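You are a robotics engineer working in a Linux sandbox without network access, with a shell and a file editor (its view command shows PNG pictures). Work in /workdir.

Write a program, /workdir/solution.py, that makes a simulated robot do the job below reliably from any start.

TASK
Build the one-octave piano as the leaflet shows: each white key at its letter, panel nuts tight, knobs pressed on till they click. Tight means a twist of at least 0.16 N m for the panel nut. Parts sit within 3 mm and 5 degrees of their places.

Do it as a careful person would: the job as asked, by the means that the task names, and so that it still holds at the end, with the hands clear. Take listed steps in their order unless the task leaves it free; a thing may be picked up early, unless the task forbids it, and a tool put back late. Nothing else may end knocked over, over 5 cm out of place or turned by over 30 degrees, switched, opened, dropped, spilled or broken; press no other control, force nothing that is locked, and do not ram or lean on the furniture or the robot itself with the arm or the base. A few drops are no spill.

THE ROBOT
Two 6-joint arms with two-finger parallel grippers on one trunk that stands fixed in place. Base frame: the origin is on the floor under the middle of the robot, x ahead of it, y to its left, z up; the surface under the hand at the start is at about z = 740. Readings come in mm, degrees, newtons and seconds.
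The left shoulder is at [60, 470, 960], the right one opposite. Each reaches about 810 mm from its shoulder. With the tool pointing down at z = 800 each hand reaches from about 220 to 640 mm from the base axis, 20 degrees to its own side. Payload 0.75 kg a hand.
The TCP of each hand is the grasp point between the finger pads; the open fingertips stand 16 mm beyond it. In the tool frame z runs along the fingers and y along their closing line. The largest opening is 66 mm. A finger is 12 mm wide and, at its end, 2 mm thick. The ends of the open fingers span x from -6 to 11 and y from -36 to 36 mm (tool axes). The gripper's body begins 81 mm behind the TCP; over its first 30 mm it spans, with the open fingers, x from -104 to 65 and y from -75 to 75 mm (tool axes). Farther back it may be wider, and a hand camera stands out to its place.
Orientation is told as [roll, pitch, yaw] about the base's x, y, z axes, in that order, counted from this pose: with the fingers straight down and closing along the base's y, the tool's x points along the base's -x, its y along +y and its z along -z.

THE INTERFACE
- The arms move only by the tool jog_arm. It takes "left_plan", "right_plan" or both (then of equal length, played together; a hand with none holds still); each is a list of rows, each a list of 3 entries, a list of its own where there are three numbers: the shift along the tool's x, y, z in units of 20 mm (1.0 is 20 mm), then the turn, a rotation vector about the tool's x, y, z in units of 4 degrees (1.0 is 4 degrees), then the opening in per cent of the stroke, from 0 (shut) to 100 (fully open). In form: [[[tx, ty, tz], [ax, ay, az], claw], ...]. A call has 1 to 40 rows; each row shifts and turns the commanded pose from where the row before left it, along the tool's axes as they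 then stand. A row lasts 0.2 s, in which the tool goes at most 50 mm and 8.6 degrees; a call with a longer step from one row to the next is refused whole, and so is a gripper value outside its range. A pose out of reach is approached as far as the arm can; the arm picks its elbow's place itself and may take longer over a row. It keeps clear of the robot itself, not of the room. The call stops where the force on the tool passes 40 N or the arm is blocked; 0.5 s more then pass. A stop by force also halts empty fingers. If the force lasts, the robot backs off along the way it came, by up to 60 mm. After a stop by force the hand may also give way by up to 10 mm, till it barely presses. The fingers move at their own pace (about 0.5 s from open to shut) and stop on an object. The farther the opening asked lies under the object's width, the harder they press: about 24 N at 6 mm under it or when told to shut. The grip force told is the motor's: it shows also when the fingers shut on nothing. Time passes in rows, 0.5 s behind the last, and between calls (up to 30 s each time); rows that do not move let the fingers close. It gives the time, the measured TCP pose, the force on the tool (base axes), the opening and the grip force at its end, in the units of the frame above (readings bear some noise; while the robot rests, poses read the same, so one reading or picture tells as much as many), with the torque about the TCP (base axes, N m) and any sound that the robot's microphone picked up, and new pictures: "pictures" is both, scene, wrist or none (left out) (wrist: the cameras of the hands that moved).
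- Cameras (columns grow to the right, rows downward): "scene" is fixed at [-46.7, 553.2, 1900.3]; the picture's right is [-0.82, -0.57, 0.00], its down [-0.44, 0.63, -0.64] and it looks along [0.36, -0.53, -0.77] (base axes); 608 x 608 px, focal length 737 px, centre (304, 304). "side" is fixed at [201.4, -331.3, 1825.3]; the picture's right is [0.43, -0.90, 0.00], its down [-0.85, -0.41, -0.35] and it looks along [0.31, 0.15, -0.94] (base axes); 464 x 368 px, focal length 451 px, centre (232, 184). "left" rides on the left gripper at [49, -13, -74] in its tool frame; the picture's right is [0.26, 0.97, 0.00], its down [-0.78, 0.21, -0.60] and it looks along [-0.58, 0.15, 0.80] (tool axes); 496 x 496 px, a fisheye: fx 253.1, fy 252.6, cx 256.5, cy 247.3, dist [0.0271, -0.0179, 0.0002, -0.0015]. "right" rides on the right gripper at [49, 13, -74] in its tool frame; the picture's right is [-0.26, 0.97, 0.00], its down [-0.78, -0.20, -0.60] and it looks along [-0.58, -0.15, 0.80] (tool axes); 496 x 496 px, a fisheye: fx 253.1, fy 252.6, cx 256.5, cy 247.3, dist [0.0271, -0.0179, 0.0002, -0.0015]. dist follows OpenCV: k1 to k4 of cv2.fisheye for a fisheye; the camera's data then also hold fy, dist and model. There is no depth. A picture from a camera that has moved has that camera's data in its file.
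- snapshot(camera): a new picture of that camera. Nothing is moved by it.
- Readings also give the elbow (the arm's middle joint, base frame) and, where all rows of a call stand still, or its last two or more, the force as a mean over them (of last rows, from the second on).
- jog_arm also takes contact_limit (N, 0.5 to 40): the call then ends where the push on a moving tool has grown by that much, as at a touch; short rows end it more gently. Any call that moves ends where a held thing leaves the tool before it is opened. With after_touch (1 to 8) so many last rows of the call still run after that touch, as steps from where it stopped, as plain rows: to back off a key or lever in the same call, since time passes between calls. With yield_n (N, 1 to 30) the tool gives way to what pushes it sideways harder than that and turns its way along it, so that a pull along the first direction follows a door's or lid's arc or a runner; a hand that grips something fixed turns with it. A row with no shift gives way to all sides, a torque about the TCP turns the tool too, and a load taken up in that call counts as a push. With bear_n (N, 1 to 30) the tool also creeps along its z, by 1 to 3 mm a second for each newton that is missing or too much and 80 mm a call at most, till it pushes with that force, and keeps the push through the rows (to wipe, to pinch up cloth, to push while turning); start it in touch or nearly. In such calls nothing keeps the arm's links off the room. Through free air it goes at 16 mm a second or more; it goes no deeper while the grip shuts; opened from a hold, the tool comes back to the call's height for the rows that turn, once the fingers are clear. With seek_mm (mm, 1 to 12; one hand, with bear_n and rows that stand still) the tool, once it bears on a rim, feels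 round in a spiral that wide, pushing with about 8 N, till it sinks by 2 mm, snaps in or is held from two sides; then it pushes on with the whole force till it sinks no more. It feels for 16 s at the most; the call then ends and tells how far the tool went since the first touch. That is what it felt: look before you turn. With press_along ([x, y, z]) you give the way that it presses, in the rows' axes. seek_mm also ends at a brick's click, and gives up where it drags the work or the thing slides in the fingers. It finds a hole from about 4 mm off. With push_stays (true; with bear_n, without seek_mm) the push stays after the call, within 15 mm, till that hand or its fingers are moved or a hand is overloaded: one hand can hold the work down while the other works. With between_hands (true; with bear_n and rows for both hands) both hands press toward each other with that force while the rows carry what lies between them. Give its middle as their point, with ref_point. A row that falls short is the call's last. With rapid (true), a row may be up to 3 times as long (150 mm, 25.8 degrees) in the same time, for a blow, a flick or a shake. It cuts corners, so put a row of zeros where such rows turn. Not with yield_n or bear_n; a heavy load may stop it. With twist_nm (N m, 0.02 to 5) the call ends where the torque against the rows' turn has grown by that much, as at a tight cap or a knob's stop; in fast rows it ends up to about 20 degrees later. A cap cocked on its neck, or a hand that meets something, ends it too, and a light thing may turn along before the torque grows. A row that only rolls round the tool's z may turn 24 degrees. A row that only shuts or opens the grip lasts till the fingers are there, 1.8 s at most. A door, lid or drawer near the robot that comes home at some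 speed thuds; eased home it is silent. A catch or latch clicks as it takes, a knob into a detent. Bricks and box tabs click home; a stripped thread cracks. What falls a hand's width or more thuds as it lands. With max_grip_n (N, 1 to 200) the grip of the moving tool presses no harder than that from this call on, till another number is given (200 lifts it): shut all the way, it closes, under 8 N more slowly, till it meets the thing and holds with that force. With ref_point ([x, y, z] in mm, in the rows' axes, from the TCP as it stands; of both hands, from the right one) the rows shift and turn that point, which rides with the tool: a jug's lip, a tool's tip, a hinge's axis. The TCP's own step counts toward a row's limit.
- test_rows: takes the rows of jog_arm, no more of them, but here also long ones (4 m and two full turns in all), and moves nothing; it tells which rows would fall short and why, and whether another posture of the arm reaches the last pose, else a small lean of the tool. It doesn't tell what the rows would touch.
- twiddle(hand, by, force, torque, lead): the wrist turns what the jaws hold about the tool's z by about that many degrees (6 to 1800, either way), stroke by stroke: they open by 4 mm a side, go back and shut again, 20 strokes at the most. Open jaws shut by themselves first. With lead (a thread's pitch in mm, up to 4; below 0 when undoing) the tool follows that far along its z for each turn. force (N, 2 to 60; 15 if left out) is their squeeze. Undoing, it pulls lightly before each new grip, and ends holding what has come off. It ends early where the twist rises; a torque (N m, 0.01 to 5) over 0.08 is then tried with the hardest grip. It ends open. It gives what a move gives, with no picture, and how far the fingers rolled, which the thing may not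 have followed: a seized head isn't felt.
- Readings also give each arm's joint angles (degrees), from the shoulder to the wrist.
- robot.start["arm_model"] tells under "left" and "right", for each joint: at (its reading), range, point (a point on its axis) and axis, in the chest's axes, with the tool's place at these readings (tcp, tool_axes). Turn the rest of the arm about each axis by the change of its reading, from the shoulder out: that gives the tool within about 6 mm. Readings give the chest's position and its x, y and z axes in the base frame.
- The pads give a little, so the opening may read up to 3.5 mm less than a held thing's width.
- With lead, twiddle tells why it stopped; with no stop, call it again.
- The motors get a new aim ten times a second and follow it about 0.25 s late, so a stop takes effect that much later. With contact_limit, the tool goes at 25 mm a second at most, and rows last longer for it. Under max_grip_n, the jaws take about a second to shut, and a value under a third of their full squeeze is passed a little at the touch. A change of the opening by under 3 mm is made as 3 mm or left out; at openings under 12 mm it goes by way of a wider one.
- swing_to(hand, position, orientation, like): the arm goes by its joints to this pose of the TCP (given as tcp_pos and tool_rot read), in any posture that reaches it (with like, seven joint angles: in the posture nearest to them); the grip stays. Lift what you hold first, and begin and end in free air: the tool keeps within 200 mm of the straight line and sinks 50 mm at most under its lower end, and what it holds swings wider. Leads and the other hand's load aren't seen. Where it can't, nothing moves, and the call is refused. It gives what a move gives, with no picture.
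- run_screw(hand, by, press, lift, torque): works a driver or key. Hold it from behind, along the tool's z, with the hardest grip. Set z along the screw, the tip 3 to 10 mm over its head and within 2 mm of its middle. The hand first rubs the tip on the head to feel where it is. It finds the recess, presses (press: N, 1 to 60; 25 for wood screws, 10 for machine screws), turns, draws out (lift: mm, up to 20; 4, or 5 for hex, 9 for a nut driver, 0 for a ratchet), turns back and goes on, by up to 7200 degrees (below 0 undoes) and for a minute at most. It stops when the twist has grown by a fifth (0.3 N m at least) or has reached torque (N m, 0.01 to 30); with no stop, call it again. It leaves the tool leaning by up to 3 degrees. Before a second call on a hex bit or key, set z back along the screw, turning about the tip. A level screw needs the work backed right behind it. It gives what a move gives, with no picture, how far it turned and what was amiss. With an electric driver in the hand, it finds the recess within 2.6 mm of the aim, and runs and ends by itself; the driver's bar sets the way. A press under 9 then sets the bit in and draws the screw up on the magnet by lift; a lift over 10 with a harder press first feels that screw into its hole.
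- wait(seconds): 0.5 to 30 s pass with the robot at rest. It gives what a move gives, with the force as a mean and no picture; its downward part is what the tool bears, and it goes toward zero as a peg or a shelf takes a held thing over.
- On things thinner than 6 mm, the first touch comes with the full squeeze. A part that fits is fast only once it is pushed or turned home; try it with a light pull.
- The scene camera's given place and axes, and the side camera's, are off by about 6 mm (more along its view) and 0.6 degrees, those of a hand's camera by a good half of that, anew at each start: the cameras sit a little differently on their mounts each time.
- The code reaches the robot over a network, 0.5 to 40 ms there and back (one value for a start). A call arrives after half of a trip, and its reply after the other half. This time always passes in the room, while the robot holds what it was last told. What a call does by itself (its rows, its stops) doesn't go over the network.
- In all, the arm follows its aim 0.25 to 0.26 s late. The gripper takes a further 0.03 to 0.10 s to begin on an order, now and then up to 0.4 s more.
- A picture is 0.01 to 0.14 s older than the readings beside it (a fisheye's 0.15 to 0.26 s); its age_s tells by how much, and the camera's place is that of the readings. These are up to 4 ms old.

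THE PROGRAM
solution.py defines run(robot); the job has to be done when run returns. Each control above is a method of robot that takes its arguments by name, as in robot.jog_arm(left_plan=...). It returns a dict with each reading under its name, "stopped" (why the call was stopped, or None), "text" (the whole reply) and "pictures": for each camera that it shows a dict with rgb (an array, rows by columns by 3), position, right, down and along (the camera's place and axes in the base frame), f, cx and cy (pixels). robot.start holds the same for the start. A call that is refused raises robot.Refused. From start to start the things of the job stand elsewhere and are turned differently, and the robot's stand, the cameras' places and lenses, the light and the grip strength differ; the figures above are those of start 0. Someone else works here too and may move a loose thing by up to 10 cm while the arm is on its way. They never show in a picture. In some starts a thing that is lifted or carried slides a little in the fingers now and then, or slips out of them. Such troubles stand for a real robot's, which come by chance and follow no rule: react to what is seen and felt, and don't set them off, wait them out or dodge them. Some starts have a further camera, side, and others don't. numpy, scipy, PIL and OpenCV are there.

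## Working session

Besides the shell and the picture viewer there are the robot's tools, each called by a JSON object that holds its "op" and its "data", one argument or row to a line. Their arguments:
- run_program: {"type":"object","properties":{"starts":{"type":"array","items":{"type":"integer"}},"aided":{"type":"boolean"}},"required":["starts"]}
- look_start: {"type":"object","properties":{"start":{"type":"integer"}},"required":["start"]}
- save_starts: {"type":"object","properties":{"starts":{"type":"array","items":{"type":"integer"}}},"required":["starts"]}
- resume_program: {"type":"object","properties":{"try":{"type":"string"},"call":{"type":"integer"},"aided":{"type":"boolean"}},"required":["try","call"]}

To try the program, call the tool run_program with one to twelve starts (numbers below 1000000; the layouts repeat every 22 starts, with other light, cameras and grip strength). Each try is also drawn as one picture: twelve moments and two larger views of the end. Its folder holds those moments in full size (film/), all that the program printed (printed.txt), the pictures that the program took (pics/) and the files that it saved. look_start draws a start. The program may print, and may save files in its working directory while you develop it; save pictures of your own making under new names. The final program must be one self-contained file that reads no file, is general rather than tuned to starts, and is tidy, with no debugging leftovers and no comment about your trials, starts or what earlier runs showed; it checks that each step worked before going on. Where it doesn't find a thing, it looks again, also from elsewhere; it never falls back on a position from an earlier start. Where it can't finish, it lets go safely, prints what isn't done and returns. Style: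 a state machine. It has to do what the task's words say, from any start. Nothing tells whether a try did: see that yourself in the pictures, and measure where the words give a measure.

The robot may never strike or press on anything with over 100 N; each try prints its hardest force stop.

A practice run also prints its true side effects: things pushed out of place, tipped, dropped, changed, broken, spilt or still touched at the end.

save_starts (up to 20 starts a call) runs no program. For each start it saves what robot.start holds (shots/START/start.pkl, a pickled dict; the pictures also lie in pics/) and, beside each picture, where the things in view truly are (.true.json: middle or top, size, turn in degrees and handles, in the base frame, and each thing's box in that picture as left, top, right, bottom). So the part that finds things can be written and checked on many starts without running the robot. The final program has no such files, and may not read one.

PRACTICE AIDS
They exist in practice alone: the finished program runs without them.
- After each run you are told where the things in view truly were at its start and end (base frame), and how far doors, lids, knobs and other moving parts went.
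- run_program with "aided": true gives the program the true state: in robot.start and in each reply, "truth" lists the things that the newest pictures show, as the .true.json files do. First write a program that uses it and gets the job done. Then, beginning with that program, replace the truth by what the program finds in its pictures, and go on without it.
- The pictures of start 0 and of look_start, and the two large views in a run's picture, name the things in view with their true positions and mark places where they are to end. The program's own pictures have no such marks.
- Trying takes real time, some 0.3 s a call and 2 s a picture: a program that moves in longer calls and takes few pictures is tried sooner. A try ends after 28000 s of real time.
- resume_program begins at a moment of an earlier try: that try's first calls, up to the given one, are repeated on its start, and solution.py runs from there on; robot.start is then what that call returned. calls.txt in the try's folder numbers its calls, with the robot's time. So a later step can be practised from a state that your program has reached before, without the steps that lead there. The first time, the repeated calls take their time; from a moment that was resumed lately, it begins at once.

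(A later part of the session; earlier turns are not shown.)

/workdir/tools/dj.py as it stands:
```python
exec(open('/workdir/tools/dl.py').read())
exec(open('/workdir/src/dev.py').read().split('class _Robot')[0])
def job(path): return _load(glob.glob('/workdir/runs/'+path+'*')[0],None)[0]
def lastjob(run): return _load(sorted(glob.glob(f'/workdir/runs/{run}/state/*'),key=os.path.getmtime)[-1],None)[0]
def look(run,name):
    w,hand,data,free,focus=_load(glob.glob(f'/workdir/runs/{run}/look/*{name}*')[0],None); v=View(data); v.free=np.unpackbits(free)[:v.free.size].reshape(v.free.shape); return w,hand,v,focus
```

```bash
cd /workdir; cat tools/rp.py tools/dr.py src/drop1.py src/dev.py tools/ed.py
```

```text
"""plan the righting of the located drops, step by step"""
exec(open('/workdir/tools/dr.py').read())
L=pickle.load(open('/workdir/tmp/lo.pkl','rb'))
def one(i):
    w,t,sh=drop(i); T=L[i]; w.settle(w.hands['right'],t,T); pl=Planner(w); s='%d %s'%(i,t.part.name[:9]); t0=time.process_time()
    if not t.tumbled: return None
    for n in range(5):
        leg=pl.leg(t); s+=' | tilt %.0f @%s'%(tilt_of(t.pose),t.pose[:2,3].round())
        if leg is None: s+=' NONE picks %d'%len(pl.picks(t)); break
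        tool=t.pose@leg.grip.tool
        s+=' %s pick %.0f w%.0f/%.0f'%(leg.side[0],tilt_of(tool@DOWN),leg.grip.width,leg.grip.span)
        if leg.spot is None: s+=' seat'; break
        r=math.degrees(math.atan2(-leg.spot[2,0],leg.spot[2,2])); s+=' put %.0f roll %.0f'%(tilt_of(leg.spot@leg.grip.held@DOWN),r)
        rest=0 if abs(r)<60 else 180 if abs(r)>170 else math.copysign(90,r)
        w.settle(w.hands['right'],t,leg.spot@inv(lying(t.shape,r))@lying(t.shape,rest))
        if not t.tumbled: s+=' up @%s'%t.pose[:2,3].round(); break
    return s+' %.0fs'%(time.process_time()-t0)
import multiprocessing as mp
with mp.Pool(2) as p:
    for s in p.imap(one,[int(a) for a in sys.argv[1:]] or [i for i in range(len(DROPS)) if i!=46]):
        if s: print(re.sub(r'\.(?=[ \]])|(?<= ) +','',s))
exec(open('/workdir/tools/dj.py').read())
DROPS=sorted(glob.glob('/workdir/runs/033_start*/drop/*.pkl'),key=lambda f:(f.split('_')[-1][:3].replace('wid','key'),int(f.split('start')[1].split('/')[0])))
def drop(i):
    w,thing,S=_load(DROPS[i],None); shots=[]
    for data,free,cam in S:
        v=View(data); v.free=np.unpackbits(free)[:v.free.size].reshape(v.free.shape); shots.append(Shot(v,cam))
    return w,thing,shots
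def crop(shot,p,R,S=1,scene=[]):
    c=np.clip(shot.view.project(apply(inv(shot.camera),p)).round(),R,495-R)
    return draw(shot.view,scene,S,(c[0]-R,c[1]-R,c[0]+R,c[1]+R),mask=False)[:int(2*R*S)-1,:int(2*R*S)-1].copy()
def PREPARE(job):
    rng = np.random.default_rng(int(abs(job.arms['left'].aim[0, 3]) * 1000))
    job.step(); w = job.world; w.note_fixtures(); _os.makedirs('drop', exist_ok=True)
    k = rng.permutation(8)
    for part in [WHITES[k[0]], BLACKS[rng.integers(5)], NUTS[0], KNOBS[rng.integers(3)], WHITES[k[1]]]:
        try:
            for attempt in range(3):
                thing = job.thing = w.thing(part)
                picks = job.planner.picks(thing) if thing.found else []
                if not picks: break
                _, side, grip, opening = min(picks, key=lambda p: p[0] + 8 * (p[1] == 'left'))
                job.leg = Leg(side, grip, opening, None)
                if job.pick() is State.FIT: break
            if not job.held: continue
            arm = job.arm; way = (w.case.pose - thing.pose)[:3, 3] * (1, 1, 0); d = min(rng.uniform(0, 140), norm(way))
            if side == 'left': d = min(d, 60)
            for tries in range(40):
                angle = rng.choice((-1, 1)) * rng.uniform(25, 55)
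                pose = shift(*(d * way / norm(way))) @ raised(thing.pose, rng.uniform(45, 65)) @ turn(2, rng.uniform(0, 360) * 0) @ turn(1, angle)
                if part.shape.round: pose = pose @ turn(1, -angle) @ thing.part.seat * 1 if False else shift(*(d * way / norm(way))) @ raised(arm.pose, rng.uniform(45, 65)) @ turn(1, angle) @ thing.local
                goal = pose @ inv(thing.local)
                X = spread_out(goal[None], hand_points(66.0))
                if np.isfinite(job.planner.strain(side, goal[None]))[0] and job.planner.clearance(X, [thing])[0] > 8 and X[..., 2].min() > TABLE_Z + 20: break
                d *= 0.9
            else:
                goal = raised(arm.pose, 60); angle = 0
            job.travel(goal)
            _say('DROP', part.name, side, 'angle %.0f' % angle, thing.pose[:3, 3])
            arm.set_opening(66.0)
            w.lose(thing); thing.tumbled = True
            shots = []
            for yaw in (-70, 0, 70):
                shots.append(job.look_at(thing, yaw, 120))
            _dump((w, thing, [(s.view.data, np.packbits(s.view.free), s.camera) for s in shots]), 'drop/%04d_%s.pkl' % (_R.n, part.name.replace(' ', '')))
        except Trouble as trouble:
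            _say('TROUBLE', trouble)
            try:
                job.arm.set_opening(66.0); job.arm.move(raised(job.arm.pose, 40), free=False)
            except Trouble: pass
            if job.held: w.lose(job.thing)
    job.state = None


# ================================================================ development hooks
import pickle as _pickle, time as _time, os as _os, io as _io, traceback as _tb
np.set_printoptions(suppress=True, linewidth=200, precision=2)
def _table(robot):
    T = {k: v for k, v in globals().items() if isinstance(v, (type, Shape, Part)) and not k.startswith('_')}
    for p in [CASE, *LEAFLET]: T['part ' + p.name] = p; T['shape ' + p.name] = p.shape
    T['robot'] = robot
    return T
def _dump(obj, path, robot=None):
    ids = {id(v): k for k, v in _table(robot).items() if v is not None}
    class P(_pickle.Pickler):
        def persistent_id(self, o): return ids.get(id(o))
    with open(path, 'wb') as f: P(f).dump(obj)
def _load(path, robot=None):
    T = _table(robot)
    class U(_pickle.Unpickler):
        def persistent_load(self, k): return T[k]
    return U(open(path, 'rb')).load()
class _Robot:
    def __init__(s, r): s.r, s.n, s.start, s.clock = r, 0, r.start, 0; s.Refused = r.Refused; s.truth = None; s.looks = 0
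    def __getattr__(s, k):
        f = getattr(s.r, k)
        def g(**a):
            rep = f(**a); s.n += 1; s.clock = rep.get('clock', s.clock)
            if rep.get('truth'): s.truth = rep['truth']
            if rep.get('stopped') or k not in ('jog_arm', 'swing_to', 'snapshot') or set(a) - {'left_plan', 'right_plan', 'pictures', 'hand', 'position', 'orientation', 'like', 'camera'} or 'heard' in rep['text']:
                _say('CALL', k, {x: y for x, y in a.items() if 'plan' not in x}, ' | '.join(l for l in rep['text'].split('\n') if not l.startswith(('left_', 'chest', 'right_elbow', 'right_joint', 'clock', 'truth', 'right_t', 'right_contact')))[:900])
            return rep
        return g
_R = None; _LOG = None; _MOVES = []
def _say(*a):
    print('[%d %.0fs]' % (_R.n, _R.clock), *a, file=_LOG, flush=True)
def _draw(view, scene):
    im = (255 * (np.clip(view.rgb[:, :, ::-1], 0, 255) / 255) ** .7).astype(np.uint8).copy()
    if scene:
        pr = Probes(view, scene, range(len(scene)), 1, 4)
        if len(pr.uv):
            sh, w = pr.nearest(np.zeros(len(pr.uv)), 3.0); q = w / (pr.strength + 1e-9) * (1 + (sh / 1.8) ** 2) ** 2
            for uv, s, w, st in zip(pr.uv, sh, q, pr.strength):
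                if st > 0.05:
                    cv2.circle(im, tuple(int(v) for v in np.round(uv * 8)), 4, (0, 255, 0) if w > .3 and abs(s) < .6 else (0, 255, 255) if w > .3 and abs(s) < 1.3 else (0, 0, 255) if w > .3 else (255, 0, 255), -1, cv2.LINE_AA, 3)
    return im
_look0, _view0, _send0, _follow0 = World.look, View.__init__, Arm.send, Arm.follow
def _view(self, data): _view0(self, data); self.data = data
def _look(self, hand, view, focus=None):
    _R.looks = getattr(_R, 'looks', 0) + 1; name = 'look/%04d_%03d' % (_R.n, _R.looks)
    _dump((self, hand, view.data, np.packbits(view.free), focus), name + '.pkl'); t0 = _time.process_time()
    was = {t: (t.found, t.part.name) for t in self.things}; p0 = hand.pose
    r = _look0(self, hand, view, focus)
    news = ['%s%s' % ('+' if t.found else '-', t.part.name) for t in self.things if t.found != was[t][0]] + ['%s=>%s' % (was[t][1], t.part.name) for t in self.things if t.found and was[t][0] and t.part.name != was[t][1]]
    _say('look', name[5:], hand.side[0], '%.1fs' % (_time.process_time() - t0), 'jump %.1f' % norm(hand.pose[:3, 3] - p0[:3, 3]), 'case %.2f/%d' % (self.case.agreement, self.case.edges),
         '%s %.2f/%d' % (focus.part.name, focus.agreement, focus.edges) if focus else '', *news,
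         'poor: ' + ','.join('%s %.2f/%d' % (t.part.name, t.agreement, t.edges) for t in self.things if t.found and t.edges > t.least_edges and t.agreement < .35))
    if focus is not None and focus.parent is hand:
        _say('   in hand', untwist(shift(*-TIP) @ focus.local @ _J.leg.grip.held @ shift(*TIP)), 'to seat', untwist(inv(self.case.pose @ focus.part.seat) @ focus.pose))
    return r
def _send(self, aims, *a, **o):
    q0 = self.hand.q; r = _send0(self, aims, *a, **o)
    if len(aims): _MOVES.append((_R.n, _R.clock, self.side, q0, inverse(self.side, np.array(aims)), self.hand.q, getattr(self, 'target', None), self.sag.copy(), self.friction.copy(), _J.state.name, self.reply[self.side + '_contact_force'], self.gap))
    self.target = None
    return r
def _follow(self, poses, *a, **k):
    self.target = self.hand.readings_for(poses[-1]); return _follow0(self, poses, *a, **k)
def _trace(self, *a):
    if not isinstance(a[0], str):
        h = a[0]; R = self.world.case.pose[:3, :3]
        _say('   h %.1f' % h, (self.arm.miss(self.over_seat(h), apply(self.thing.local, self.thing.part.sockets)) @ R).ravel(), np.array(self.arm.reply['right_contact_force']), self.arm.gap)
    else: _say('  ', *a)
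def run(robot):
    global _R, _LOG, _J
    World.look, View.__init__, Arm.send, Arm.follow, Job.trace = _look, _view, _send, _follow, _trace
    _R = _Robot(robot); _LOG = open('log.txt', 'w'); _os.makedirs('look', exist_ok=True); _os.makedirs('state', exist_ok=True)
    if RESUME:
        _J, _R.n, _R.looks = _load(RESUME, _R)
    else: _J = Job(_R)
    if 'PREPARE' in globals(): PREPARE(_J)
    job = _J; t0 = _time.time()
    try:
        while job.state:
            _dump((job, _R.n, getattr(_R, 'looks', 0)), 'state/%04d_%s.pkl' % (_R.n, job.state.name), _R)
            if STOP(job): break
            extra = ''
            if job.state is State.PICK:
                g = job.leg.grip; extra = '%s tip %s lean %.0f head %.0f span %.0f open %.0f %s' % (job.leg.side, apply(g.tool, TIP), math.degrees(math.asin(g.held[2, 0])) * -1, yaw_of(g.held), g.span, job.leg.opening, '' if job.leg.spot is None else job.leg.spot[:2, 3])
            if job.state is State.PULL: extra = 'tip %s from %s %.0f to %s %.0f' % (apply(job.tug[0].tool, TIP), job.world.case.pose[:2, 3], yaw_of(job.world.case.pose), job.tug[2][-1][:2, 3], yaw_of(job.tug[2][-1]))
            if job.state is not State.CHOOSE: _say(job.state.name, job.todo[0].name if job.todo else '', extra)
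            job.step()
    except Exception:
        _say(_tb.format_exc()); print(_tb.format_exc()[-600:])
    _say('end; real %.0f s, cpu %.0f s' % (_time.time() - t0, _time.process_time()))
    _pickle.dump(_MOVES, open('moves.pkl', 'wb'))
W='/workdir/lib/40_world.py'; A='/workdir/lib/50_arm.py'; P='/workdir/lib/60_plan.py'; J='/workdir/lib/70_job.py'; V='/workdir/lib/20_vision.py'; K='/workdir/lib/15_kit.py'; H='/workdir/lib/00_head.py'; S='/workdir/lib/10_shapes.py'; D='/workdir/src/dev.py'
def sub(f,a,b,n=1):
    s=open(f).read(); assert s.count(a)>=1,(f,a); assert n==0 or s.count(a)==n,(f,a,s.count(a)); open(f,'w').write(s.replace(a,b))
def between(f,a,b,new):
    s=open(f).read(); assert s.count(a)==1,(a,s.count(a)); i=s.index(a); j=s.index(b,i+1) if b else len(s); open(f,'w').write(s[:i]+new+s[j:])
```

```bash
cd /workdir; cat lib/40_world.py
```

```text
# ---------------------------------------------------------------- what is where

JOINT_DOUBT = np.array([0.6, 0.7, 0.7, 2.8, 2.8, 3.5])
STAND_DOUBT = np.array([4.5, 4.5, 3.0, 0.35, 0.35, 0.0])
POSTURE_DOUBT = np.array([0.7, 0.7, 0.9, 0.22, 0.22, 0.12])
READING_DOUBT = np.array([0.15, 0.15, 0.12, 0.05, 0.05, 0.05])
GRIPPED, SLIDING = np.array([0.8, 0.15, 0.7, 0.35, 1.0, 0.3]), np.array([2.5, 0.25, 2.5, 0.5, 5.0, 0.4])
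LEVEL = np.diag([1, 1, 0, 0, 0, 1])


class Hand:
    """The true pose of a tool: the readings with steady errors of stand and joints, and a rest that changes with posture."""

    def __init__(self, side, slot, q):
        self.side, self.slot, self.q = side, slice(slot, slot + 18), q
        self.errors, self.mount, self.parent, self.anchored = np.zeros((3, 6)), None, None, False
        self.shoulder = shift(*SHOULDER[side])

    @property
    def stand(self):
        return self.shoulder @ twist(self.errors[0]) @ inv(self.shoulder)

    @property
    def pose(self):
        return self.stand @ forward(self.side, self.q + self.errors[1]) @ twist(self.errors[2])

    @property
    def camera(self):
        return self.pose @ self.mount

    def readings_for(self, T):
        return inverse(self.side, inv(self.stand) @ T @ inv(twist(self.errors[2]))) - self.errors[1]

    def freedom(self):
        return np.hstack([adjoint(inv(self.pose) @ self.shoulder), jacobian(self.side, self.q + self.errors[1]), np.eye(6)])

    def correct(self, change):
        self.errors = self.errors + change.reshape(3, 6)


class Thing:
    """A piece of the kit, with its pose on the table, in a hand or in the case."""

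    def __init__(self, part, slot):
        self.part, self.slot = part, slice(slot, slot + 6)
        self.parent, self.local, self.found, self.tumbled = None, None, False, False
        self.agreement, self.edges, self.misses = 0.0, 0.0, 0
        self.letters, self.nearest = np.zeros(len(WHITES)), np.inf

    @property
    def shape(self):
        return self.part.shape

    @property
    def pose(self):
        return self.local if self.parent is None else self.parent.pose @ self.local

    @property
    def level(self):
        """A frame in the thing's middle that has the axes of the base."""
        return frame(self.pose[:3, :3].T, self.shape.middle)

    @property
    def least_edges(self):
        return 6 if self.shape.round else 100 if self.part is CASE else 0.3 * self.shape.radius

    @property
    def recognised(self):
        return self.part.kind != 'white' or (self.nearest < 200 and WHITES[self.letters.argmax()] is self.part)

    def freedom(self):
        return np.eye(6)

    def correct(self, change):
        if self.local is not None:
            self.local = self.local @ twist(change)


class World:
    """One Kalman filter over the errors of both arms and the poses of all things."""

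    def __init__(self, joints):
        self.hands = {side: Hand(side, 18 * i, q) for i, (side, q) in enumerate(joints.items())}
        self.things = [Thing(part, 36 + 6 * i) for i, part in enumerate([CASE, *LEAFLET])]
        self.case = self.things[0]
        self.nodes = [*self.hands.values(), *self.things]
        self.P = np.diag(np.r_[np.tile(np.r_[STAND_DOUBT, JOINT_DOUBT, POSTURE_DOUBT], 2), np.zeros(6 * len(self.things))] ** 2)
        self.fixtures, self.front, self.case_at_first = {}, 0.0, None

    def thing(self, part):
        return next(t for t in self.things if t.part is part)

    def loose(self):
        return [t for t in self.things[1:] if t.found and t.parent is None]

    def family(self, thing):
        """A thing and all that sits in it."""
        return [t for t in self.things if thing in (t, t.parent)]

    def shape_of(self, thing):
        return assembled(tuple(t.part for t in self.family(thing)[1:])) if thing is self.case else thing.shape

    def obstacles(self, without=()):
        """Shapes and poses of all that a hand must not touch."""
        things = [t for t in self.things if t.found and t not in without]
        pins = [(PINS, self.case.pose)] if self.case in things else []
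        return [(t.shape, t.pose) for t in things] + pins + [f for f in self.fixtures.items() if f[0] not in without]

    def note_fixtures(self):
        """Where the parts first lay tells where the table reaches and where battens and leaflet stand."""
        panel, case = self.thing(PANEL), self.case.pose
        if not self.front:
            self.case_at_first = case
            self.fixtures[LEAFLET_STAND] = on_table(case[0, 3] + CASE.shape.hi[1] + 35, case[1, 3], 0)
            self.front = min(apply(t.pose, t.shape.edges[:, :3])[:, 0].min() for t in self.things if t.found) + 5
        if panel.found and BATTENS not in self.fixtures:
            self.fixtures[BATTENS] = panel.pose

    def may_lie(self, shape, pose):
        """False for what is seen off the table's front, or on the leaflet behind the case."""
        x, y = (pose - (self.case_at_first if self.front else self.case.pose))[:2, 3]
        return apply(pose, shape.edges[:, :3])[:, 0].min() > self.front - 45 and (x < 100 or abs(y) > 170)

    # ---- the filter

    def sway(self, node):
        """How the state's errors move a hand or thing, as a twist of the base frame."""
        S = np.zeros((6, len(self.P)))
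        while node is not None:
            S[:, node.slot] = adjoint(node.pose) @ node.freedom()
            node = node.parent
        return S

    def relative(self, thing, other_sway):
        return adjoint(inv(thing.pose)) @ (self.sway(thing) - other_sway)

    def correct(self, change):
        for node in self.nodes:
            node.correct(change[node.slot])

    def save(self):
        return self.P.copy(), [dict(vars(node)) for node in self.nodes]

    def restore(self, saved):
        self.P = saved[0].copy()
        for node, fields in zip(self.nodes, saved[1]):
            vars(node).update(fields)

    def gain(self, H, information):
        return self.P @ H.T @ np.linalg.inv(np.eye(len(H)) + information @ H @ self.P @ H.T)

    def shrink(self, H, information):
        self.P = self.P - self.gain(H, information) @ information @ H @ self.P
        self.P = (self.P + self.P.T) / 2

    def loosen(self, thing, sigma, about=np.eye(4)):
        """A thing may have moved by sigma, in the axes of a frame that is given in its own."""
        A = adjoint(about) * sigma
        self.P[thing.slot, thing.slot] += A @ A.T

    def put(self, thing, pose, sigma, parent=None):
        """Forget what was known of a thing's pose and begin anew."""
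        self.P[thing.slot, :] = self.P[:, thing.slot] = 0
        thing.parent, thing.local = parent, pose if parent is None else inv(parent.pose) @ pose
        for t in self.family(thing):
            t.found, t.misses = True, 0
        self.loosen(thing, sigma)

    def sight(self, hand, thing, pose, sigma):
        """A thing is seen lying at this pose; its place on the table shares the errors of the hand that sees it."""
        self.put(thing, pose, np.zeros(6))
        here, A = shift(*pose[:3, 3]), np.eye(len(self.P))
        A[thing.slot] = adjoint(inv(pose) @ here) @ LEVEL @ adjoint(inv(here)) @ self.sway(hand)
        self.P = A @ self.P @ A.T
        self.loosen(thing, sigma)

    def lose(self, thing):
        """A thing is no longer where it was; its pose stays as the place to begin the search."""
        thing.parent, thing.local = None, thing.pose
        for t in self.family(thing):
            t.found = False

    def attach(self, thing, parent):
        """From now on the thing moves with this hand or thing, or lies still."""
        A = np.eye(len(self.P))
        A[thing.slot] = self.relative(thing, self.sway(parent))
        self.P = A @ self.P @ A.T
        thing.parent, thing.local = parent, thing.pose if parent is None else inv(parent.pose) @ thing.pose

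    def moved(self, hand, q):
        step = untwist(inv(forward(hand.side, hand.q)) @ forward(hand.side, q))
        keep, rest = math.exp(-norm(step[:3]) / 120 - norm(step[3:]) / 30), slice(hand.slot.stop - 6, hand.slot.stop)
        hand.q, hand.errors = q, hand.errors * [[1], [1], [keep]]
        self.P[rest, :] *= keep
        self.P[:, rest] *= keep
        self.P[rest, rest] += np.diag((1 - keep ** 2) * POSTURE_DOUBT ** 2 + READING_DOUBT ** 2)

    # ---- pictures

    def others(self, thing=None):
        without = self.family(thing) if thing else []
        return [(t.shape, t.pose) for t in self.things if t.found and t not in without]

    def look(self, hand, view, focus=None):
        """Take in a picture, catch up with what has slid, drop what has gone and seek what is missing."""
        if not hand.anchored:
            if not self.anchor(hand, view):
                return
        elif self.case.found or not self.find_case(hand, view):
            self.observe(hand, view)
        changed = False
        for thing in self.things:
            if thing.parent is self.case and (thing is not focus or self.case.agreement < 0.4):
                continue
            if thing.found and thing.edges > thing.least_edges and thing.agreement < (0.5 if thing in (focus, self.case) else 0.3):
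                changed |= self.catch_up(hand, view, thing, thing is focus)
            elif thing.edges > thing.least_edges:
                thing.misses = 0
        for thing in self.things:
            if thing.found and thing.parent is None and not thing.tumbled and (thing.agreement > 0.3 or thing is focus):
                changed |= self.read_letter(hand, view, thing, thing is focus and not thing.recognised)
        if self.search(hand, view) or changed:
            self.observe(hand, view)

    def anchor(self, hand, view):
        """Learn how a hand truly stands from a first clear sight of the case; True if that worked."""
        before = self.save()
        if self.case.found:
            good = self.observe(hand, view, 40) and self.case.agreement > 0.5 and self.case.edges > 120
        else:
            good = self.find_case(hand, view)
        if not good:
            self.restore(before)
        hand.anchored = good
        return good

    def catch_up(self, hand, view, thing, urgent):
        """Seek a thing that the picture does not bear out, close to where it was; True if its state changed."""
        sigma, about = (5, 7, 0.3, 0.1, 0.1, 5) if thing.parent is None else (2, 2, 4, 5, 3, 2), np.eye(4)
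        if thing.parent is hand:
            sigma, about = SLIDING, inv(thing.local) @ shift(*TIP)
        elif thing.tumbled:
            sigma, about = (4, 4, 0.7, 1.5, 1.5, 4), thing.level
        T, agreement, edges = fit([Shot(view, hand.camera)], self.shape_of(thing), thing.pose, sigma, self.others(thing), about)
        if agreement > max(0.5, thing.agreement + 0.15) and edges > thing.least_edges:
            self.put(thing, T, np.zeros(6), thing.parent)
            self.loosen(thing, np.multiply(sigma, 0.5), about)
            return True
        thing.misses += (thing.agreement < 0.3) * (2 if urgent else 1)
        if thing.misses >= 2 and thing.parent is None:
            self.lose(thing)
        return not thing.found

    def find_wall(self, views):
        """The dark joint between table and wall, from pictures with their cameras' poses."""
        x, y = np.arange(330, 750, 5.0), np.arange(-800, -540, 2.0)
        valleys = []
        for view, camera in views:
            uv = view.project(apply(inv(camera), np.stack(np.broadcast_arrays(x[:, None], y, TABLE_Z), -1)))
            level = np.ma.array(np.log(view.colours(uv, 0.6).mean(2).clip(0) + 5), mask=~view.sees(uv))
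            valleys.append(2 * level[:, 8:-8] - level[:, 16:] - level[:, :-16])
        depth = np.ma.median(np.ma.vstack(valleys), 0).filled(0)
        if depth.min() < -0.2:
            self.fixtures[WALL] = on_table(500, y[8 + depth.argmin()], 0)

    def observe(self, hand, view, guesses=14):
        """Take in a picture, from other guesses too if the camera's place is doubtful; True if the picture fits."""
        before, best, rng = self.save(), (-1.0, None), np.random.default_rng(0)
        guess, (variance, axes) = np.zeros(len(self.P)), np.linalg.eigh(self.P)
        for _ in range(guesses):
            quality, doubtful = self.refine(hand, view, guess)
            if not doubtful or quality > 0.62:
                return quality > 0.4
            best = max(best, (quality, self.save()), key=first)
            self.restore(before)
            guess = axes @ (np.sqrt(np.abs(variance)) * rng.normal(size=len(guess)))
        if best[0] > 0.5:
            self.restore(best[1])
        return best[0] > 0.5

    def refine(self, hand, view, guess):
        """Fit all found things to a picture.  Give the share of edges that agree, and whether most began far off."""
        things, total, doubtful = [t for t in self.things if t.found], guess.copy(), None
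        self.correct(guess)
        for t in self.things:
            t.agreement = t.edges = 0.0
        for (scale, reach), finer in zip((*STAGES, (1, 2.5)), (10, 4, 0, 0)):
            scene, sway, last = seen_from(hand.camera, [(t.shape, t.pose) for t in things]), self.sway(hand), reach < 3
            H = np.array([self.relative(t, sway) for t in things])
            distance = np.array([max(norm(apply(T, shape.middle)), 80) for shape, T in scene])
            variance = np.einsum('tij,tij->ti', H @ self.P, H) * [[1] * 3 + [math.radians(t.shape.radius) ** 2] * 3 for t in things]
            doubt = 2 * np.sqrt(np.abs(variance.sum(1))) * view.focal[0] / distance
            which = [i for i, t in enumerate(things) if doubt[i] >= finer and distance[i] < 520 and not (last and t.agreement < 0.3)]
            doubtful = doubt[distance < 520].min(initial=np.inf) > 10 if doubtful is None else doubtful
            if not which:
                self.correct(-total * last)
                continue
            sure = [i for i, t in enumerate(things) if last or (t.parent is hand and scale <= 2)]
            probes = Probes(view, scene, which, scale, reach, sure)
            stack, change = H[which].reshape(-1, len(self.P)), np.zeros(len(self.P))
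            for spread in spreads(scale, reach):
                found, w = probes.nearest((probes.slope * (H @ change)[probes.thing]).sum(1), spread)
                blocks = [self.evidence(probes, i, found, w / scale ** 2, distance[i]) for i in which]
                information = block_diag(*[b[:, :6] for b in blocks])
                pull = np.concatenate([b[:, 6] for b in blocks])
                change = self.gain(stack, information) @ (pull + information @ stack @ total) - total
            if last:
                self.shrink(stack, information)
            elif scale == 1:
                at = (probes.slope * (H @ change)[probes.thing]).sum(1)
                for i in which:
                    things[i].agreement, things[i].edges = probes.agreement(at, i)
            self.correct(change)
            total += change
        quality = self.pooled(things)[0]
        self.case.agreement, self.case.edges = self.pooled(self.family(self.case))
        return quality, doubtful

    @staticmethod
    def pooled(things):
        edges = sum(t.edges for t in things)
        return sum(t.agreement * t.edges for t in things) / (edges + 10), edges

    @staticmethod
    def evidence(probes, i, found, w, distance):
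        """Information matrix and pull of one thing's edges, held to what the shape's own errors allow."""
        mine = probes.thing == i
        J = probes.slope[mine]
        block = (J.T * w[mine]) @ np.c_[J, found[mine]] * 5 / (1 + probes.strength[mine].sum() / 30)
        floor = np.array([0.05 + 0.0015 * distance] * 3 + [0.08] * 3) ** 2
        return np.linalg.solve(np.eye(6) + block[:, :6] * floor, block)

    def find_case(self, hand, view):
        """Find the case in a picture whose camera is known only roughly; True if that worked."""
        before, top = self.save(), TopView(view, hand.camera, self.others(), 20 + len(self.family(self.case)) / 2)
        for (x, y, yaw), half in itertools.product(top.candidates(self.shape_of(self.case), 2, 0.3), (0, 180)):
            self.sight(hand, self.case, on_table(x, y, yaw + half), (12, 12, 0.05, 0.02, 0.02, 4))
            if self.observe(hand, view) and self.case.agreement > 0.58 and self.case.edges > 150:
                return True
            self.restore(before)
        return False

    def search(self, hand, view):
        """Look through a picture for the things that are missing; True if any turned up."""
        news, tops, lost = False, {}, [t for t in self.things[1:] if not (t.found or t.tumbled) and t.parent is None]
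        for kind in dict.fromkeys(t.part.kind for t in lost):
            missing = [t for t in lost if t.part.kind == kind]
            z, height = (BATTEN_HEIGHT, 22) if kind == 'panel' else (0, 10)
            if height not in tops:
                tops[height] = TopView(view, hand.camera, self.others(), height)
            for x, y, yaw in tops[height].candidates(missing[0].shape, len(missing) + 2):
                best = self.examine(Shot(view, hand.camera), missing[0].part, on_table(x, y, yaw, z)) if missing else None
                if best and best[0].kind == kind:
                    part, pose = best
                    thing = next((t for t in missing if t.part is part), missing[0])
                    missing.remove(thing)
                    self.sight(hand, thing, pose @ shift((tail_x(part) - tail_x(thing.part)) / 2), (3, 3, 0.05, 0.02, 0.02, 2))
                    thing.letters, thing.nearest = np.zeros(len(WHITES)), np.inf
                    self.read_letter(hand, view, thing, True)
                    news, tops = True, {}
        return news

    def examine(self, shot, part, guess):
        """The part and pose that a place in the picture shows, or None."""
        others, best = self.others(), (0.0, None, None)
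        variants = [WHITES[i] for i in (0, 1, 2, 7)] if part.kind == 'white' else [NUTS[0], *KNOBS] if part.shape.round else [part]
        for variant, half in itertools.product(variants, (0,) if part.shape.round else (0, 180)):
            shape, start = variant.shape, guess @ turn(2, half) @ shift(-0.7 * tail_x(variant))
            T, agreement, edges = fit([shot], shape, start, (5, 7, 0.5, 0.2, 0.2, 5), others)
            box = np.c_[shape.lo - 4, shape.hi + 4][:2].ravel()
            score = agreement + likeness(shot, [(shape, T), *others], T @ shift(z=min(shape.hi[2], 12)), box)
            if edges > 0.5 * shape.radius * 200 / norm((T - shot.camera)[:3, 3]) and score > best[0]:
                best = score, variant, T
        if best[0] < 1.2 or not self.may_lie(best[1].shape, best[2]):
            return None
        return best[1], on_table(*best[2][:2, 3], yaw_of(best[2]), guess[2, 3] - TABLE_Z)

    def locate(self, shots, thing):
        """How well some pictures bear out a fallen part at its best pose, however it lies, and that pose."""
        shape, others, obstacles, rng = thing.shape, self.others(thing), self.obstacles([thing]), np.random.default_rng(0)
        half, (core, attitudes, sigma) = (shape.hi - shape.lo) / 2, ways_to_lie(shape)
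        box = np.outer((math.hypot(half[0], half[2]) + 5, half[1] + 10), (-1, 1)).ravel()

        def tried(place, start, sigma):
            T, agreement, _ = fit(shots, shape, start, sigma, others, core)
            X, solids = apply(T, shape.edges[:, :3]), [(shape, T), *others]
            afloat = abs(min(clearance(X[None], obstacles, 20.0)[0], X[:, 2].min() - TABLE_Z))
            alike = np.mean(sorted(likeness(shot, solids, place, box) for shot in shots)[1:])
            hollow = max(likeness(shot, solids, T, (-5, 5, -5, 5)) for shot in shots) if thing.part in KNOBS else 0
            return agreement + alike + 0.4 * hollow - afloat / 20 - 0.15 * abs(math.sin(math.radians(2 * tilt_of(T)))), T, place

        places = [(merit - norm((place - thing.pose)[:2, 3]) / 300, place) for merit, place in stray_places(shots, others, shape, 6)
                  if merit > 0.6 and self.may_lie(NUTS[0].shape, place)]
        found = [tried(place, place @ A @ inv(core), sigma) for _, place in sorted(places, key=first)[-2:] for A in attitudes]
        for kept in (12, 8, 5, 3):
            found = sorted(found, key=first)[-kept:]
            for i in list(range(len(found))) * (24 // kept):
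                _, T, place = found[i]
                found[i] = max(found[i], tried(place, T @ core @ twist(rng.normal(0, sigma)) @ inv(core), 0.6 * sigma), key=first)
        return max(found, key=first, default=(0, None))[:2]

    def settle(self, hand, thing, pose):
        """A fallen part is seen at this pose.  It counts as tumbled unless it stands on the table as it should."""
        low, middle = apply(pose, thing.shape.edges[:, :3])[:, 2].min() - TABLE_Z, apply(pose, thing.shape.middle)
        thing.tumbled = tilt_of(pose) > (14 if thing.shape.round else 2.5) or low > 2.5
        if thing.shape.round:
            pose = pose @ turn(2, math.degrees(math.atan2(pose[2, 1], pose[2, 0])))
        self.sight(hand, thing, raised(pose, -low * (low < 2.5)) if thing.tumbled else on_table(*middle[:2], yaw_of(pose)), np.zeros(6))
        self.loosen(thing, np.array([1.5, 1.5, 0.7, 1.5, 1.5, 2]) * [1, 1, *[1 if thing.tumbled else 0.02] * 3, 1], thing.level)

    def read_letter(self, hand, view, thing, urgent):
        """Weigh the letters that a loose white key may bear, and share them out anew; True if one was read."""
        T, shot = thing.pose, Shot(view, hand.camera)
        letter = apply(inv(shot.camera) @ T, [(x, y, KEY_HEIGHT) for x in (-6, 6) for y in (-57, -45)])
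        distance = norm(letter.mean(0))
        if thing.part.kind != 'white' or (distance > 0.85 * thing.nearest and not urgent) or not view.sees(view.project(letter)).all():
            return False
        others, scores, poses = self.others(thing), [], {}
        for part in WHITES:
            start = T @ shift((tail_x(thing.part) - tail_x(part)) / 2)
            poses[part], agreement, _ = fit([shot], part.shape, start, (3, 1.5, 0.3, 0.1, 0.1, 2), others)
            scores.append(agreement + likeness(shot, [(part.shape, poses[part]), *others], poses[part] @ shift(z=KEY_HEIGHT), (-9, 9, -60, -42)))
        thing.letters = thing.letters + (np.array(scores) - max(scores)) * (200 / distance) ** 2
        thing.nearest = min(thing.nearest, distance)
        loose = [t for t in self.things if t.part.kind == 'white' and t.parent is None]
        parts = [t.part for t in loose]
        votes = [[t.letters[WHITE_NAMES.index(p.name)] * (t.found or t.tumbled) for p in parts] for t in loose]
        for t, k in zip(loose, linear_sum_assignment(votes, maximize=True)[1]):
            if t is thing or (t.found and parts[k] is not t.part):
                t.local = t.local @ (inv(T) @ poses[parts[k]] if t is thing else shift((tail_x(t.part) - tail_x(parts[k])) / 2))
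                self.loosen(t, (2, 0.5, 0, 0, 0, 1.5))
            t.part = parts[k]
        return True
```

```bash
cd /workdir; cat lib/50_arm.py lib/15_kit.py; cat tools/dj.py
```

```text
# ---------------------------------------------------------------- moving an arm

TIP = np.array([3.7, 0.0, 16.0])


class Trouble(Exception):
    """A step did not work."""


def line(side, start, end, step):
    """Poses on the straight way between two tool poses, rolling the way round that the wrist can."""
    lean = Rotation.align_vectors([end[:3, 2]], [start[:3, 2]])[0].as_rotvec(degrees=True)
    change, roll = inverse(side, end) - inverse(side, start), yaw_of(inv(twist(np.r_[0, 0, 0, lean]) @ start) @ end)
    roll += 360 * round((change[5] - change[0] - roll) / 360)
    n = int(max(norm(end[:3, 3] - start[:3, 3]) / step, math.hypot(roll, norm(lean)) / min(5.0, step / 3))) + 1
    return [frame((twist(np.r_[0, 0, 0, u * lean]) @ start @ turn(2, u * roll))[:3, :3], start[:3, 3] + u * (end[:3, 3] - start[:3, 3]))
            for u in np.arange(1, n + 1) / n]


def angles_of(T):
    return Rotation.from_matrix((T @ DOWN)[:3, :3]).as_euler('xyz', degrees=True)


def pose_from(position, angles):
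    return frame(Rotation.from_euler('xyz', angles, degrees=True).as_matrix(), position) @ DOWN


def on_grid(T):
    """A pose as coarse as the robot keeps its command."""
    return pose_from(T[:3, 3].round(1), angles_of(T).round(2))


class Arm:
    """Drives one soft arm to true poses.  It aims beyond each joint's sag and friction, and learns both."""
    FULL_GAP = 66.0
    ROCK = np.array([0.6, 0.7, 0.0])
    STIFFNESS = 3750.0
    SAG, SAG_RANGE = np.array([0.0, -1.2, -0.45, 0.0, 0.0, 0.0]), np.array([0.12, 0.5, 0.35, 0.25, 0.3, 0.25])
    FRICTION = np.array([0.15, 0.88, 0.43, 0.1, 0.1, 0.1])

    def __init__(self, robot, world, side):
        self.robot, self.world, self.side, self.hand = robot, world, side, world.hands[side]
        self.sag, self.friction = self.SAG, self.FRICTION
        self.opening, self.reply, self.doubt, self.clicks = self.FULL_GAP, robot.start, 1.0, 0
        self.aim, self.aim_known, self.rows_sent = self.reading(robot.start, side), False, 0

    @staticmethod
    def reading(reply, side):
        return pose_from(reply[side + '_tcp_pos'], reply[side + '_tool_rot'])

    @property
    def pose(self):
        return self.hand.pose

    @property
    def gap(self):
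        return self.reply[self.side + '_finger_gap']

    @property
    def thrust(self):
        return self.reply[self.side + '_contact_force'][2]

    @property
    def torque(self):
        return -self.reading(self.reply, self.side)[:3, 2] @ self.reply[self.side + '_ft_torque']

    def call(self, control, **arguments):
        try:
            self.reply = getattr(self.robot, control)(**arguments)
        except self.robot.Refused as refusal:
            raise Trouble(f'the robot refused a move ({refusal})') from refusal
        self.clicks += bool(re.search('heard:.*(snap|click)', self.reply['text']))
        self.world.moved(self.hand, inverse(self.side, self.reading(self.reply, self.side)))
        return self.reply

    def regain_aim(self):
        """Command a pose outright, where the hand stands; this also clears what rounding has added up."""
        self.aim, self.aim_known, self.rows_sent = on_grid(forward(self.side, self.hand.q + self.sag)), True, 0
        self.call('swing_to', hand=self.side, position=self.aim[:3, 3].tolist(), orientation=angles_of(self.aim).tolist(),
                  like=list(self.reply[self.side + '_joint angles']))

    def row(self, step=np.zeros(6)):
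        step = np.r_[step[:3].round(1), step[3:].round(2)]
        self.aim, self.rows_sent = on_grid(self.aim @ twist(step)), self.rows_sent + step.any()
        return [(step[:3] / 20).tolist(), (step[3:] / 4).tolist(), 100 * float(min(self.opening / self.FULL_GAP, 1))]

    def send(self, aims, rest, picture=False, **options):
        """Play commanded poses as rows, and some rows of rest; True if they all ran."""
        rows = []
        for aim in aims:
            step = untwist(inv(self.aim) @ aim)
            for left in range(int(max(norm(step[:3]) / 48, norm(step[3:]) / 8.3)) + 1, 0, -1):
                rows.append(self.row(untwist(inv(self.aim) @ aim) / left))
        return self.play(rows + [self.row()] * rest, picture, **options)

    def play(self, rows, picture=False, **options):
        while rows:
            batch, rows = rows[:40], rows[40:]
            self.call('jog_arm', **{self.side + '_plan': batch}, pictures='wrist' if picture and not rows else 'none', **options)
            if self.reply['stopped']:
                self.aim, self.aim_known = on_grid(forward(self.side, self.hand.q + self.sag)), False
                return False
        return True

    def roll_to(self, angle, pace, sink=0.0, picture=False, **options):
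        """Turn the last joint alone, by so many degrees a row, sinking by so many mm a turn; True if it got there."""
        by = angle - self.hand.q[5]
        n = int(abs(by) / pace) + 1
        rows = [self.row(np.array([0, 0, sink / 360, 0, 0, 1]) * by / n) for _ in range(n)]
        return self.play(rows + [self.row()] * picture, picture, **options)

    def follow(self, poses, picture=False, free=True):
        """Lead the tool through true poses.  In free air, where it comes to rest teaches sag and friction."""
        q = np.vstack([self.hand.q, self.hand.readings_for(np.array(poses))])
        way = np.clip((q[1:] - q[np.maximum(np.arange(len(poses)) - 1, 0)]) / 0.04, -1, 1)
        aims = [forward(self.side, v) for v in q[1:] + self.sag + way * self.friction]
        if not self.send(aims, 2 if picture else 1, picture):
            raise Trouble(f'the {self.side} arm was stopped ({self.reply["stopped"]})')
        self.doubt = min(self.doubt + 0.15 + np.abs(q[-1] - q[0])[:3].sum() / 20, 1.5)
        self.aim_known &= bool(q[:, 2].min() > 18 and not (free and np.abs(q[-1] - self.hand.q).max() > 2.2))
        if free and self.thrust > 22:
            raise Trouble(f'the {self.side} hand has met something')
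        if free and self.aim_known and self.thrust < 8:
            steady = np.abs(q[-1] - q[max(len(q) - 3, 0)])[:3].min() > 0.1 and len(poses) < 4
            gain = self.doubt / (self.doubt + 1) if steady else 0.25
            short = gain * np.clip(q[-1] - self.hand.q, -0.6, 0.6) * (np.abs(way[-1]) > 0.9)
            self.doubt *= 1 - gain * steady
            self.sag = np.clip(self.sag + 0.7 * short, self.SAG - self.SAG_RANGE, self.SAG + self.SAG_RANGE)
            self.friction = np.clip(self.friction + 0.3 * short * way[-1], 0.6 * self.FRICTION, 1.45 * self.FRICTION)

    def move(self, *goals, step=20.0, picture=False, free=True):
        """Go straight from goal to goal, slowing down before the last."""
        poses = [self.pose]
        for goal in goals:
            poses += line(self.side, poses[-1], goal, step)
        last = untwist(inv(poses[-1]) @ poses[-2])
        if norm(last[:3]) > 5 or norm(last[3:]) > 1.5:
            poses[-1:-1] = [poses[-1] @ twist(u * last) for u in (0.35, 0.08)]
        self.follow(poses[1:], picture, free)

    def rocked(self, pose, notches, point=TIP):
        """A pose tipped about a point of the tool.  One notch more at each step keeps every joint turning, so that none sticks."""
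        pivot = apply(pose, point)
        return shift(*pivot) @ twist(np.r_[0, 0, 0, turn(2, self.hand.q[0])[:3, :3] @ self.ROCK * notches]) @ shift(*-pivot) @ pose

    def step_to(self, goal, picture=False, free=True):
        """A short, exact move."""
        self.follow([self.pose @ twist(0.55 * untwist(inv(self.pose) @ goal)), goal], picture, free)

    def push(self, pose, force):
        """Bear straight down on what the tool meets at this pose, by aiming each joint beyond it."""
        q = self.hand.readings_for(pose)
        levers = np.degrees((pose[:3, :3] @ jacobian(self.side, q)[:3])[2])
        return self.send([forward(self.side, q + self.sag - levers * force / self.STIFFNESS)], 3)

    def miss(self, goal, points=TIP):
        """How far these points of the tool lie from where the goal has them."""
        return apply(self.pose, points) - apply(goal, points)

    def set_opening(self, opening, picture=False):
        self.opening = opening
        self.send([], 6, picture)

    def picture(self):
        """The newest picture of this hand."""
        reply = self.reply if self.side in self.reply['pictures'] else self.robot.snapshot(camera=self.side)
        return reply['pictures'][self.side]


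# ---------------------------------------------------------------- the kit
# Every part has its origin in the middle of its underside, x toward the high notes and y toward the rear.

def arc(x, y, a, b, start, stop, n):
    return [(x + a * math.cos(t), y + b * math.sin(t)) for t in np.radians(np.linspace(start, stop, n + 1))]


def segments(paths, x=0.0, y=0.0, scale=1.0):
    return [(x + scale * a[0], y + scale * a[1], x + scale * b[0], y + scale * b[1])
            for path in paths for a, b in zip(path, path[1:])]


GLYPHS = dict(C=[arc(0.2, 0, 5.1, 5.7, 35, 325, 10)],
              D=[[(-4.6, 5.7), (-4.6, -5.7), *arc(-0.5, 0, 5.6, 5.7, -90, 90, 6), (-4.6, 5.7)]],
              E=[[(5.2, 5.7), (-4.4, 5.7), (-4.4, -5.7), (5.2, -5.7)], [(-4.4, 0), (3.9, 0)]],
              F=[[(5, 5.7), (-3.4, 5.7), (-3.4, -5.7)], [(-3.4, -0.7), (4.8, -0.7)]],
              G=[[*arc(0.1, 0, 5.3, 5.7, 38, 315, 10), (5, -3.6), (5, -0.6), (0.8, -0.6)]],
              A=[[(-5.1, -5.8), (-0.7, 5.7), (0.7, 5.7), (5.1, -5.8)], [(-3.5, -2.3), (3.5, -2.3)]],
              B=[[(-4.7, 5.7), (-4.7, -5.7), *arc(1.7, -2.7, 3.3, 3, -90, 90, 4), (-4.7, 0.3)],
                 [*arc(1.4, 3, 3, 2.7, -90, 90, 4), (-4.7, 5.7)]])
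LETTERS = 'CDEFGABC'
LETTER_X = 23.6 * (np.arange(8) - 3.5)
PIN_X = np.r_[-94.4 + 14.16 * (np.arange(5) + 0.5), -23.6 + 94.4 / 7 * (np.arange(7) + 0.5), 77.88]
WHITE_PINS, BLACK_PINS = (0, 2, 4, 5, 7, 9, 11, 12), (1, 3, 6, 8, 10)
SHAFT_X = dict(red=-50.1, yellow=0.0, green=50.1)
FLOOR_Z, RAIL_Z, DECK_Z, POST_Z = 12.0, 21.5, 47.0, 66.0
KEY_HEIGHT, PANEL_HEIGHT = 12.5, 8.0
SHAFT_Y, STUD_X, STUD_Y, KEY_Z = 68.0, 107.0, 52.0, 20.35
KEY_PINS = ((45.3, 34.0), (-5.7, 28.5))


def case_shape():
    boxes = [(-118, 118, -82, 82, 3, FLOOR_Z, 'navy'), (-97, 97, -82, -77.8, FLOOR_Z, 18.1, 'navy'),
             (-97, 97, 76, 82, FLOOR_Z, DECK_Z, 'navy'), (-97, 97, 37.8, 52.9, FLOOR_Z, RAIL_Z, 'felt')]
    posts = []
    for side, x in ((-1, (-118, -97)), (1, (97, 118))):
        boxes += [(*x, -82, 21.8, FLOOR_Z, 27.9, 'wood'), (*x, 21.8, 82, FLOOR_Z, DECK_Z, 'wood')]
        posts += [(side * STUD_X, STUD_Y, 2.5, DECK_Z, POST_Z, 'steel'), (side * 70, -44.3, 2.4, FLOOR_Z, 18.2, 'white')]
    for x in SHAFT_X.values():
        boxes.append((x - 6.4, x + 6.4, SHAFT_Y - 6.4, SHAFT_Y + 6.4, FLOOR_Z, 41, 'pot'))
        posts.append((x, SHAFT_Y, 2.95, 41, POST_Z, 'shaft'))
    letters = [(segments(GLYPHS[c], x, -62.2, 0.975), 2.8, FLOOR_Z, 'white') for c, x in zip(LETTERS, LETTER_X)]
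    return Shape(boxes, posts, letters)


def white_shape(i):
    x, h = PIN_X[WHITE_PINS[i]] - LETTER_X[i], KEY_HEIGHT
    half = 6.5 if i < 3 else 6.3
    body = [(-11.3, 11.3, -64, -24.9, 0, h, 'ivory'), (x - half, x + half, -24.9, 64.4, 0, h, 'ivory')]
    if i == 7:
        body = [(-11.3, 11.3, -64, 64.4, 0, h, 'ivory')]
    sockets = [(x - 2.5, x + 2.5, y - 2.5, y + 2.5, z, z + 0.02, 'socket') for y, z in ((56.8, h), (56.8, -0.02), (5.8, -0.02))]
    return Shape([*body, *sockets, (x - 5.3, x + 5.3, 38.2, 51.2, h, 25.3, 'lead')], [], [(segments(GLYPHS[LETTERS[i]], 0, -51, 0.93), 1.7, h, 'ink')])


def black_shape():
    return Shape([(-5.85, 5.85, -44, 44, 0, KEY_HEIGHT, 'black'), (-5.35, 5.35, -43, 5.7, KEY_HEIGHT, 22.2, 'black'),
                  (-5.3, 5.3, 18.2, 31.2, KEY_HEIGHT, 25.3, 'lead')])


def board_shape():
    return Shape([(-94, 94, -19.5, 19.5, 0, 1.5, 'pcb'), (-92.5, 92.5, 2.7, 15.1, 1.5, 9.5, 'rubber')],
                 [(x, -11.4, 2.85, 1.5, 1.52, 'table') for x in (-70, 70)])


def panel_shape():
    h = PANEL_HEIGHT
    holes = [(x, -1, 3.5, h, h + 0.02, 'hole') for x in (-STUD_X, STUD_X)]
    holes += [(x, 15, 3.75, h, h + 0.02, 'hole') for x in SHAFT_X.values()]
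    rings = [(segments([arc(x, 15, 11.25, 11.25, 0, 360, 20)]), 2.5, h, paint) for paint, x in SHAFT_X.items()]
    return Shape([(-118, 118, -29, 29, 0, h, 'navy')], holes, rings)


def nut_shape():
    holes = [(0, 0, 3.3, z, z + 0.02, 'socket') for z in (-0.02, 13.35)]
    return Shape([], [(0, 0, 11.4, 2.9, 13.35, 'brass'), (0, 0, 6, 0, 2.9, 'brass'), *holes], pitch=2)


def knob_shape(paint):
    return Shape([], [(0, 0, 9.35, 0, 14.6, paint), (0, 0, 8.1, 14.6, 16.6, paint), (0, 0, 2.7, -0.02, 0, 'dark ' + paint)], pitch=2, shade=[0.85] * 3)


class Part:
    """A piece of the kit, its seat in the case, and its sockets: each with how high above the seat it meets its pin."""

    def __init__(self, name, kind, shape, seat=None, sockets=()):
        self.name, self.kind, self.shape, self.seat = name, kind, shape, seat
        self.sockets, self.meets = np.reshape(sockets, (-1, 3)) * (1, 1, 0), np.reshape(sockets, (-1, 3))[:, 2]


def key(name, kind, shape, x, y, pin_x):
    return Part(name, kind, shape, shift(x, y, KEY_Z), [(pin_x - x, pin_y - y, top - KEY_Z) for pin_y, top in KEY_PINS])


def cap(name, kind, shape, x, y):
    return Part(name, kind, shape, shift(x, y, DECK_Z + PANEL_HEIGHT), [(0, 0, POST_Z - DECK_Z - PANEL_HEIGHT)])


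WHITE_NAMES = ('key C', 'key D', 'key E', 'key F', 'key G', 'key A', 'key B', 'wide key C')
CASE = Part('case', 'case', case_shape())
BOARD = Part('contact board', 'board', board_shape(), shift(0, -32.9, 10.8), [(x, -11.4, 7.4) for x in (-70, 70)])
WHITES = [key(name, 'white', white_shape(i), LETTER_X[i], -11.5, PIN_X[WHITE_PINS[i]]) for i, name in enumerate(WHITE_NAMES)]
BLACKS = [key(f'black key {n}', 'black', black_shape(), PIN_X[i], 8.5, PIN_X[i]) for n, i in enumerate(BLACK_PINS, 1)]
PANEL = Part('top panel', 'panel', panel_shape(), shift(0, 53, DECK_Z), [(x, -1, POST_Z - DECK_Z) for x in (-STUD_X, STUD_X)])
NUTS = [cap(f'{name} nut', 'nut', nut_shape(), x, STUD_Y) for name, x in (('left', -STUD_X), ('right', STUD_X))]
KNOBS = [cap(f'{paint} knob', paint, knob_shape(paint), x, SHAFT_Y + 0.2) for paint, x in SHAFT_X.items()]
LEAFLET = [BOARD, *WHITES, *BLACKS, PANEL, *NUTS, *KNOBS]
BATTEN_HEIGHT = 14.0
BATTENS = Shape([(x - 6, x + 6, -25, 25, -BATTEN_HEIGHT, 0, 'wood') for x in (-75, 75)] + [(-69, 69, -8, 8, -BATTEN_HEIGHT, -9, 'wood')])
PINS = Shape([], [(x, y, 1.7, FLOOR_Z, top, 'steel') for x in PIN_X for y, top in KEY_PINS])
WALL = Shape([(-500, 500, -200, 0, 0, 500, 'white')], pitch=500)
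LEAFLET_STAND = Shape([(0.45 * z, 250, -270, 270, z, z + 40, 'white') for z in range(40, 280, 40)], pitch=500)


@functools.cache
def assembled(parts):
    """The case with these parts in their seats, as one shape."""
    boxes, posts, strokes = (list(solids) for solids in CASE.shape.recipe)
    for part in parts:
        x, y, z = part.seat[:3, 3]
        boxes += [(*np.add(b[:6], (x, x, y, y, z, z)), b[6]) for b in part.shape.recipe[0]]
        posts += [(*np.add(p[:5], (x, y, 0, z, z)), p[5]) for p in part.shape.recipe[1]]
        strokes += [(np.add(s[0], (x, y, x, y)), s[1], s[2] + z, s[3]) for s in part.shape.recipe[2]]
    return Shape(boxes, posts, strokes)


def tail_x(part):
    """How far the tail of a white key lies beside its middle."""
    return part.shape.boxes[-1, 0].mean() if part.kind == 'white' else 0.0


exec(open('/workdir/tools/dl.py').read())
exec(open('/workdir/src/dev.py').read().split('class _Robot')[0])
def job(path): return _load(glob.glob('/workdir/runs/'+path+'*')[0],None)[0]
def lastjob(run): return _load(sorted(glob.glob(f'/workdir/runs/{run}/state/*'),key=os.path.getmtime)[-1],None)[0]
def look(run,name):
    w,hand,data,free,focus=_load(glob.glob(f'/workdir/runs/{run}/look/*{name}*')[0],None); v=View(data); v.free=np.unpackbits(free)[:v.free.size].reshape(v.free.shape); return w,hand,v,focus
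```

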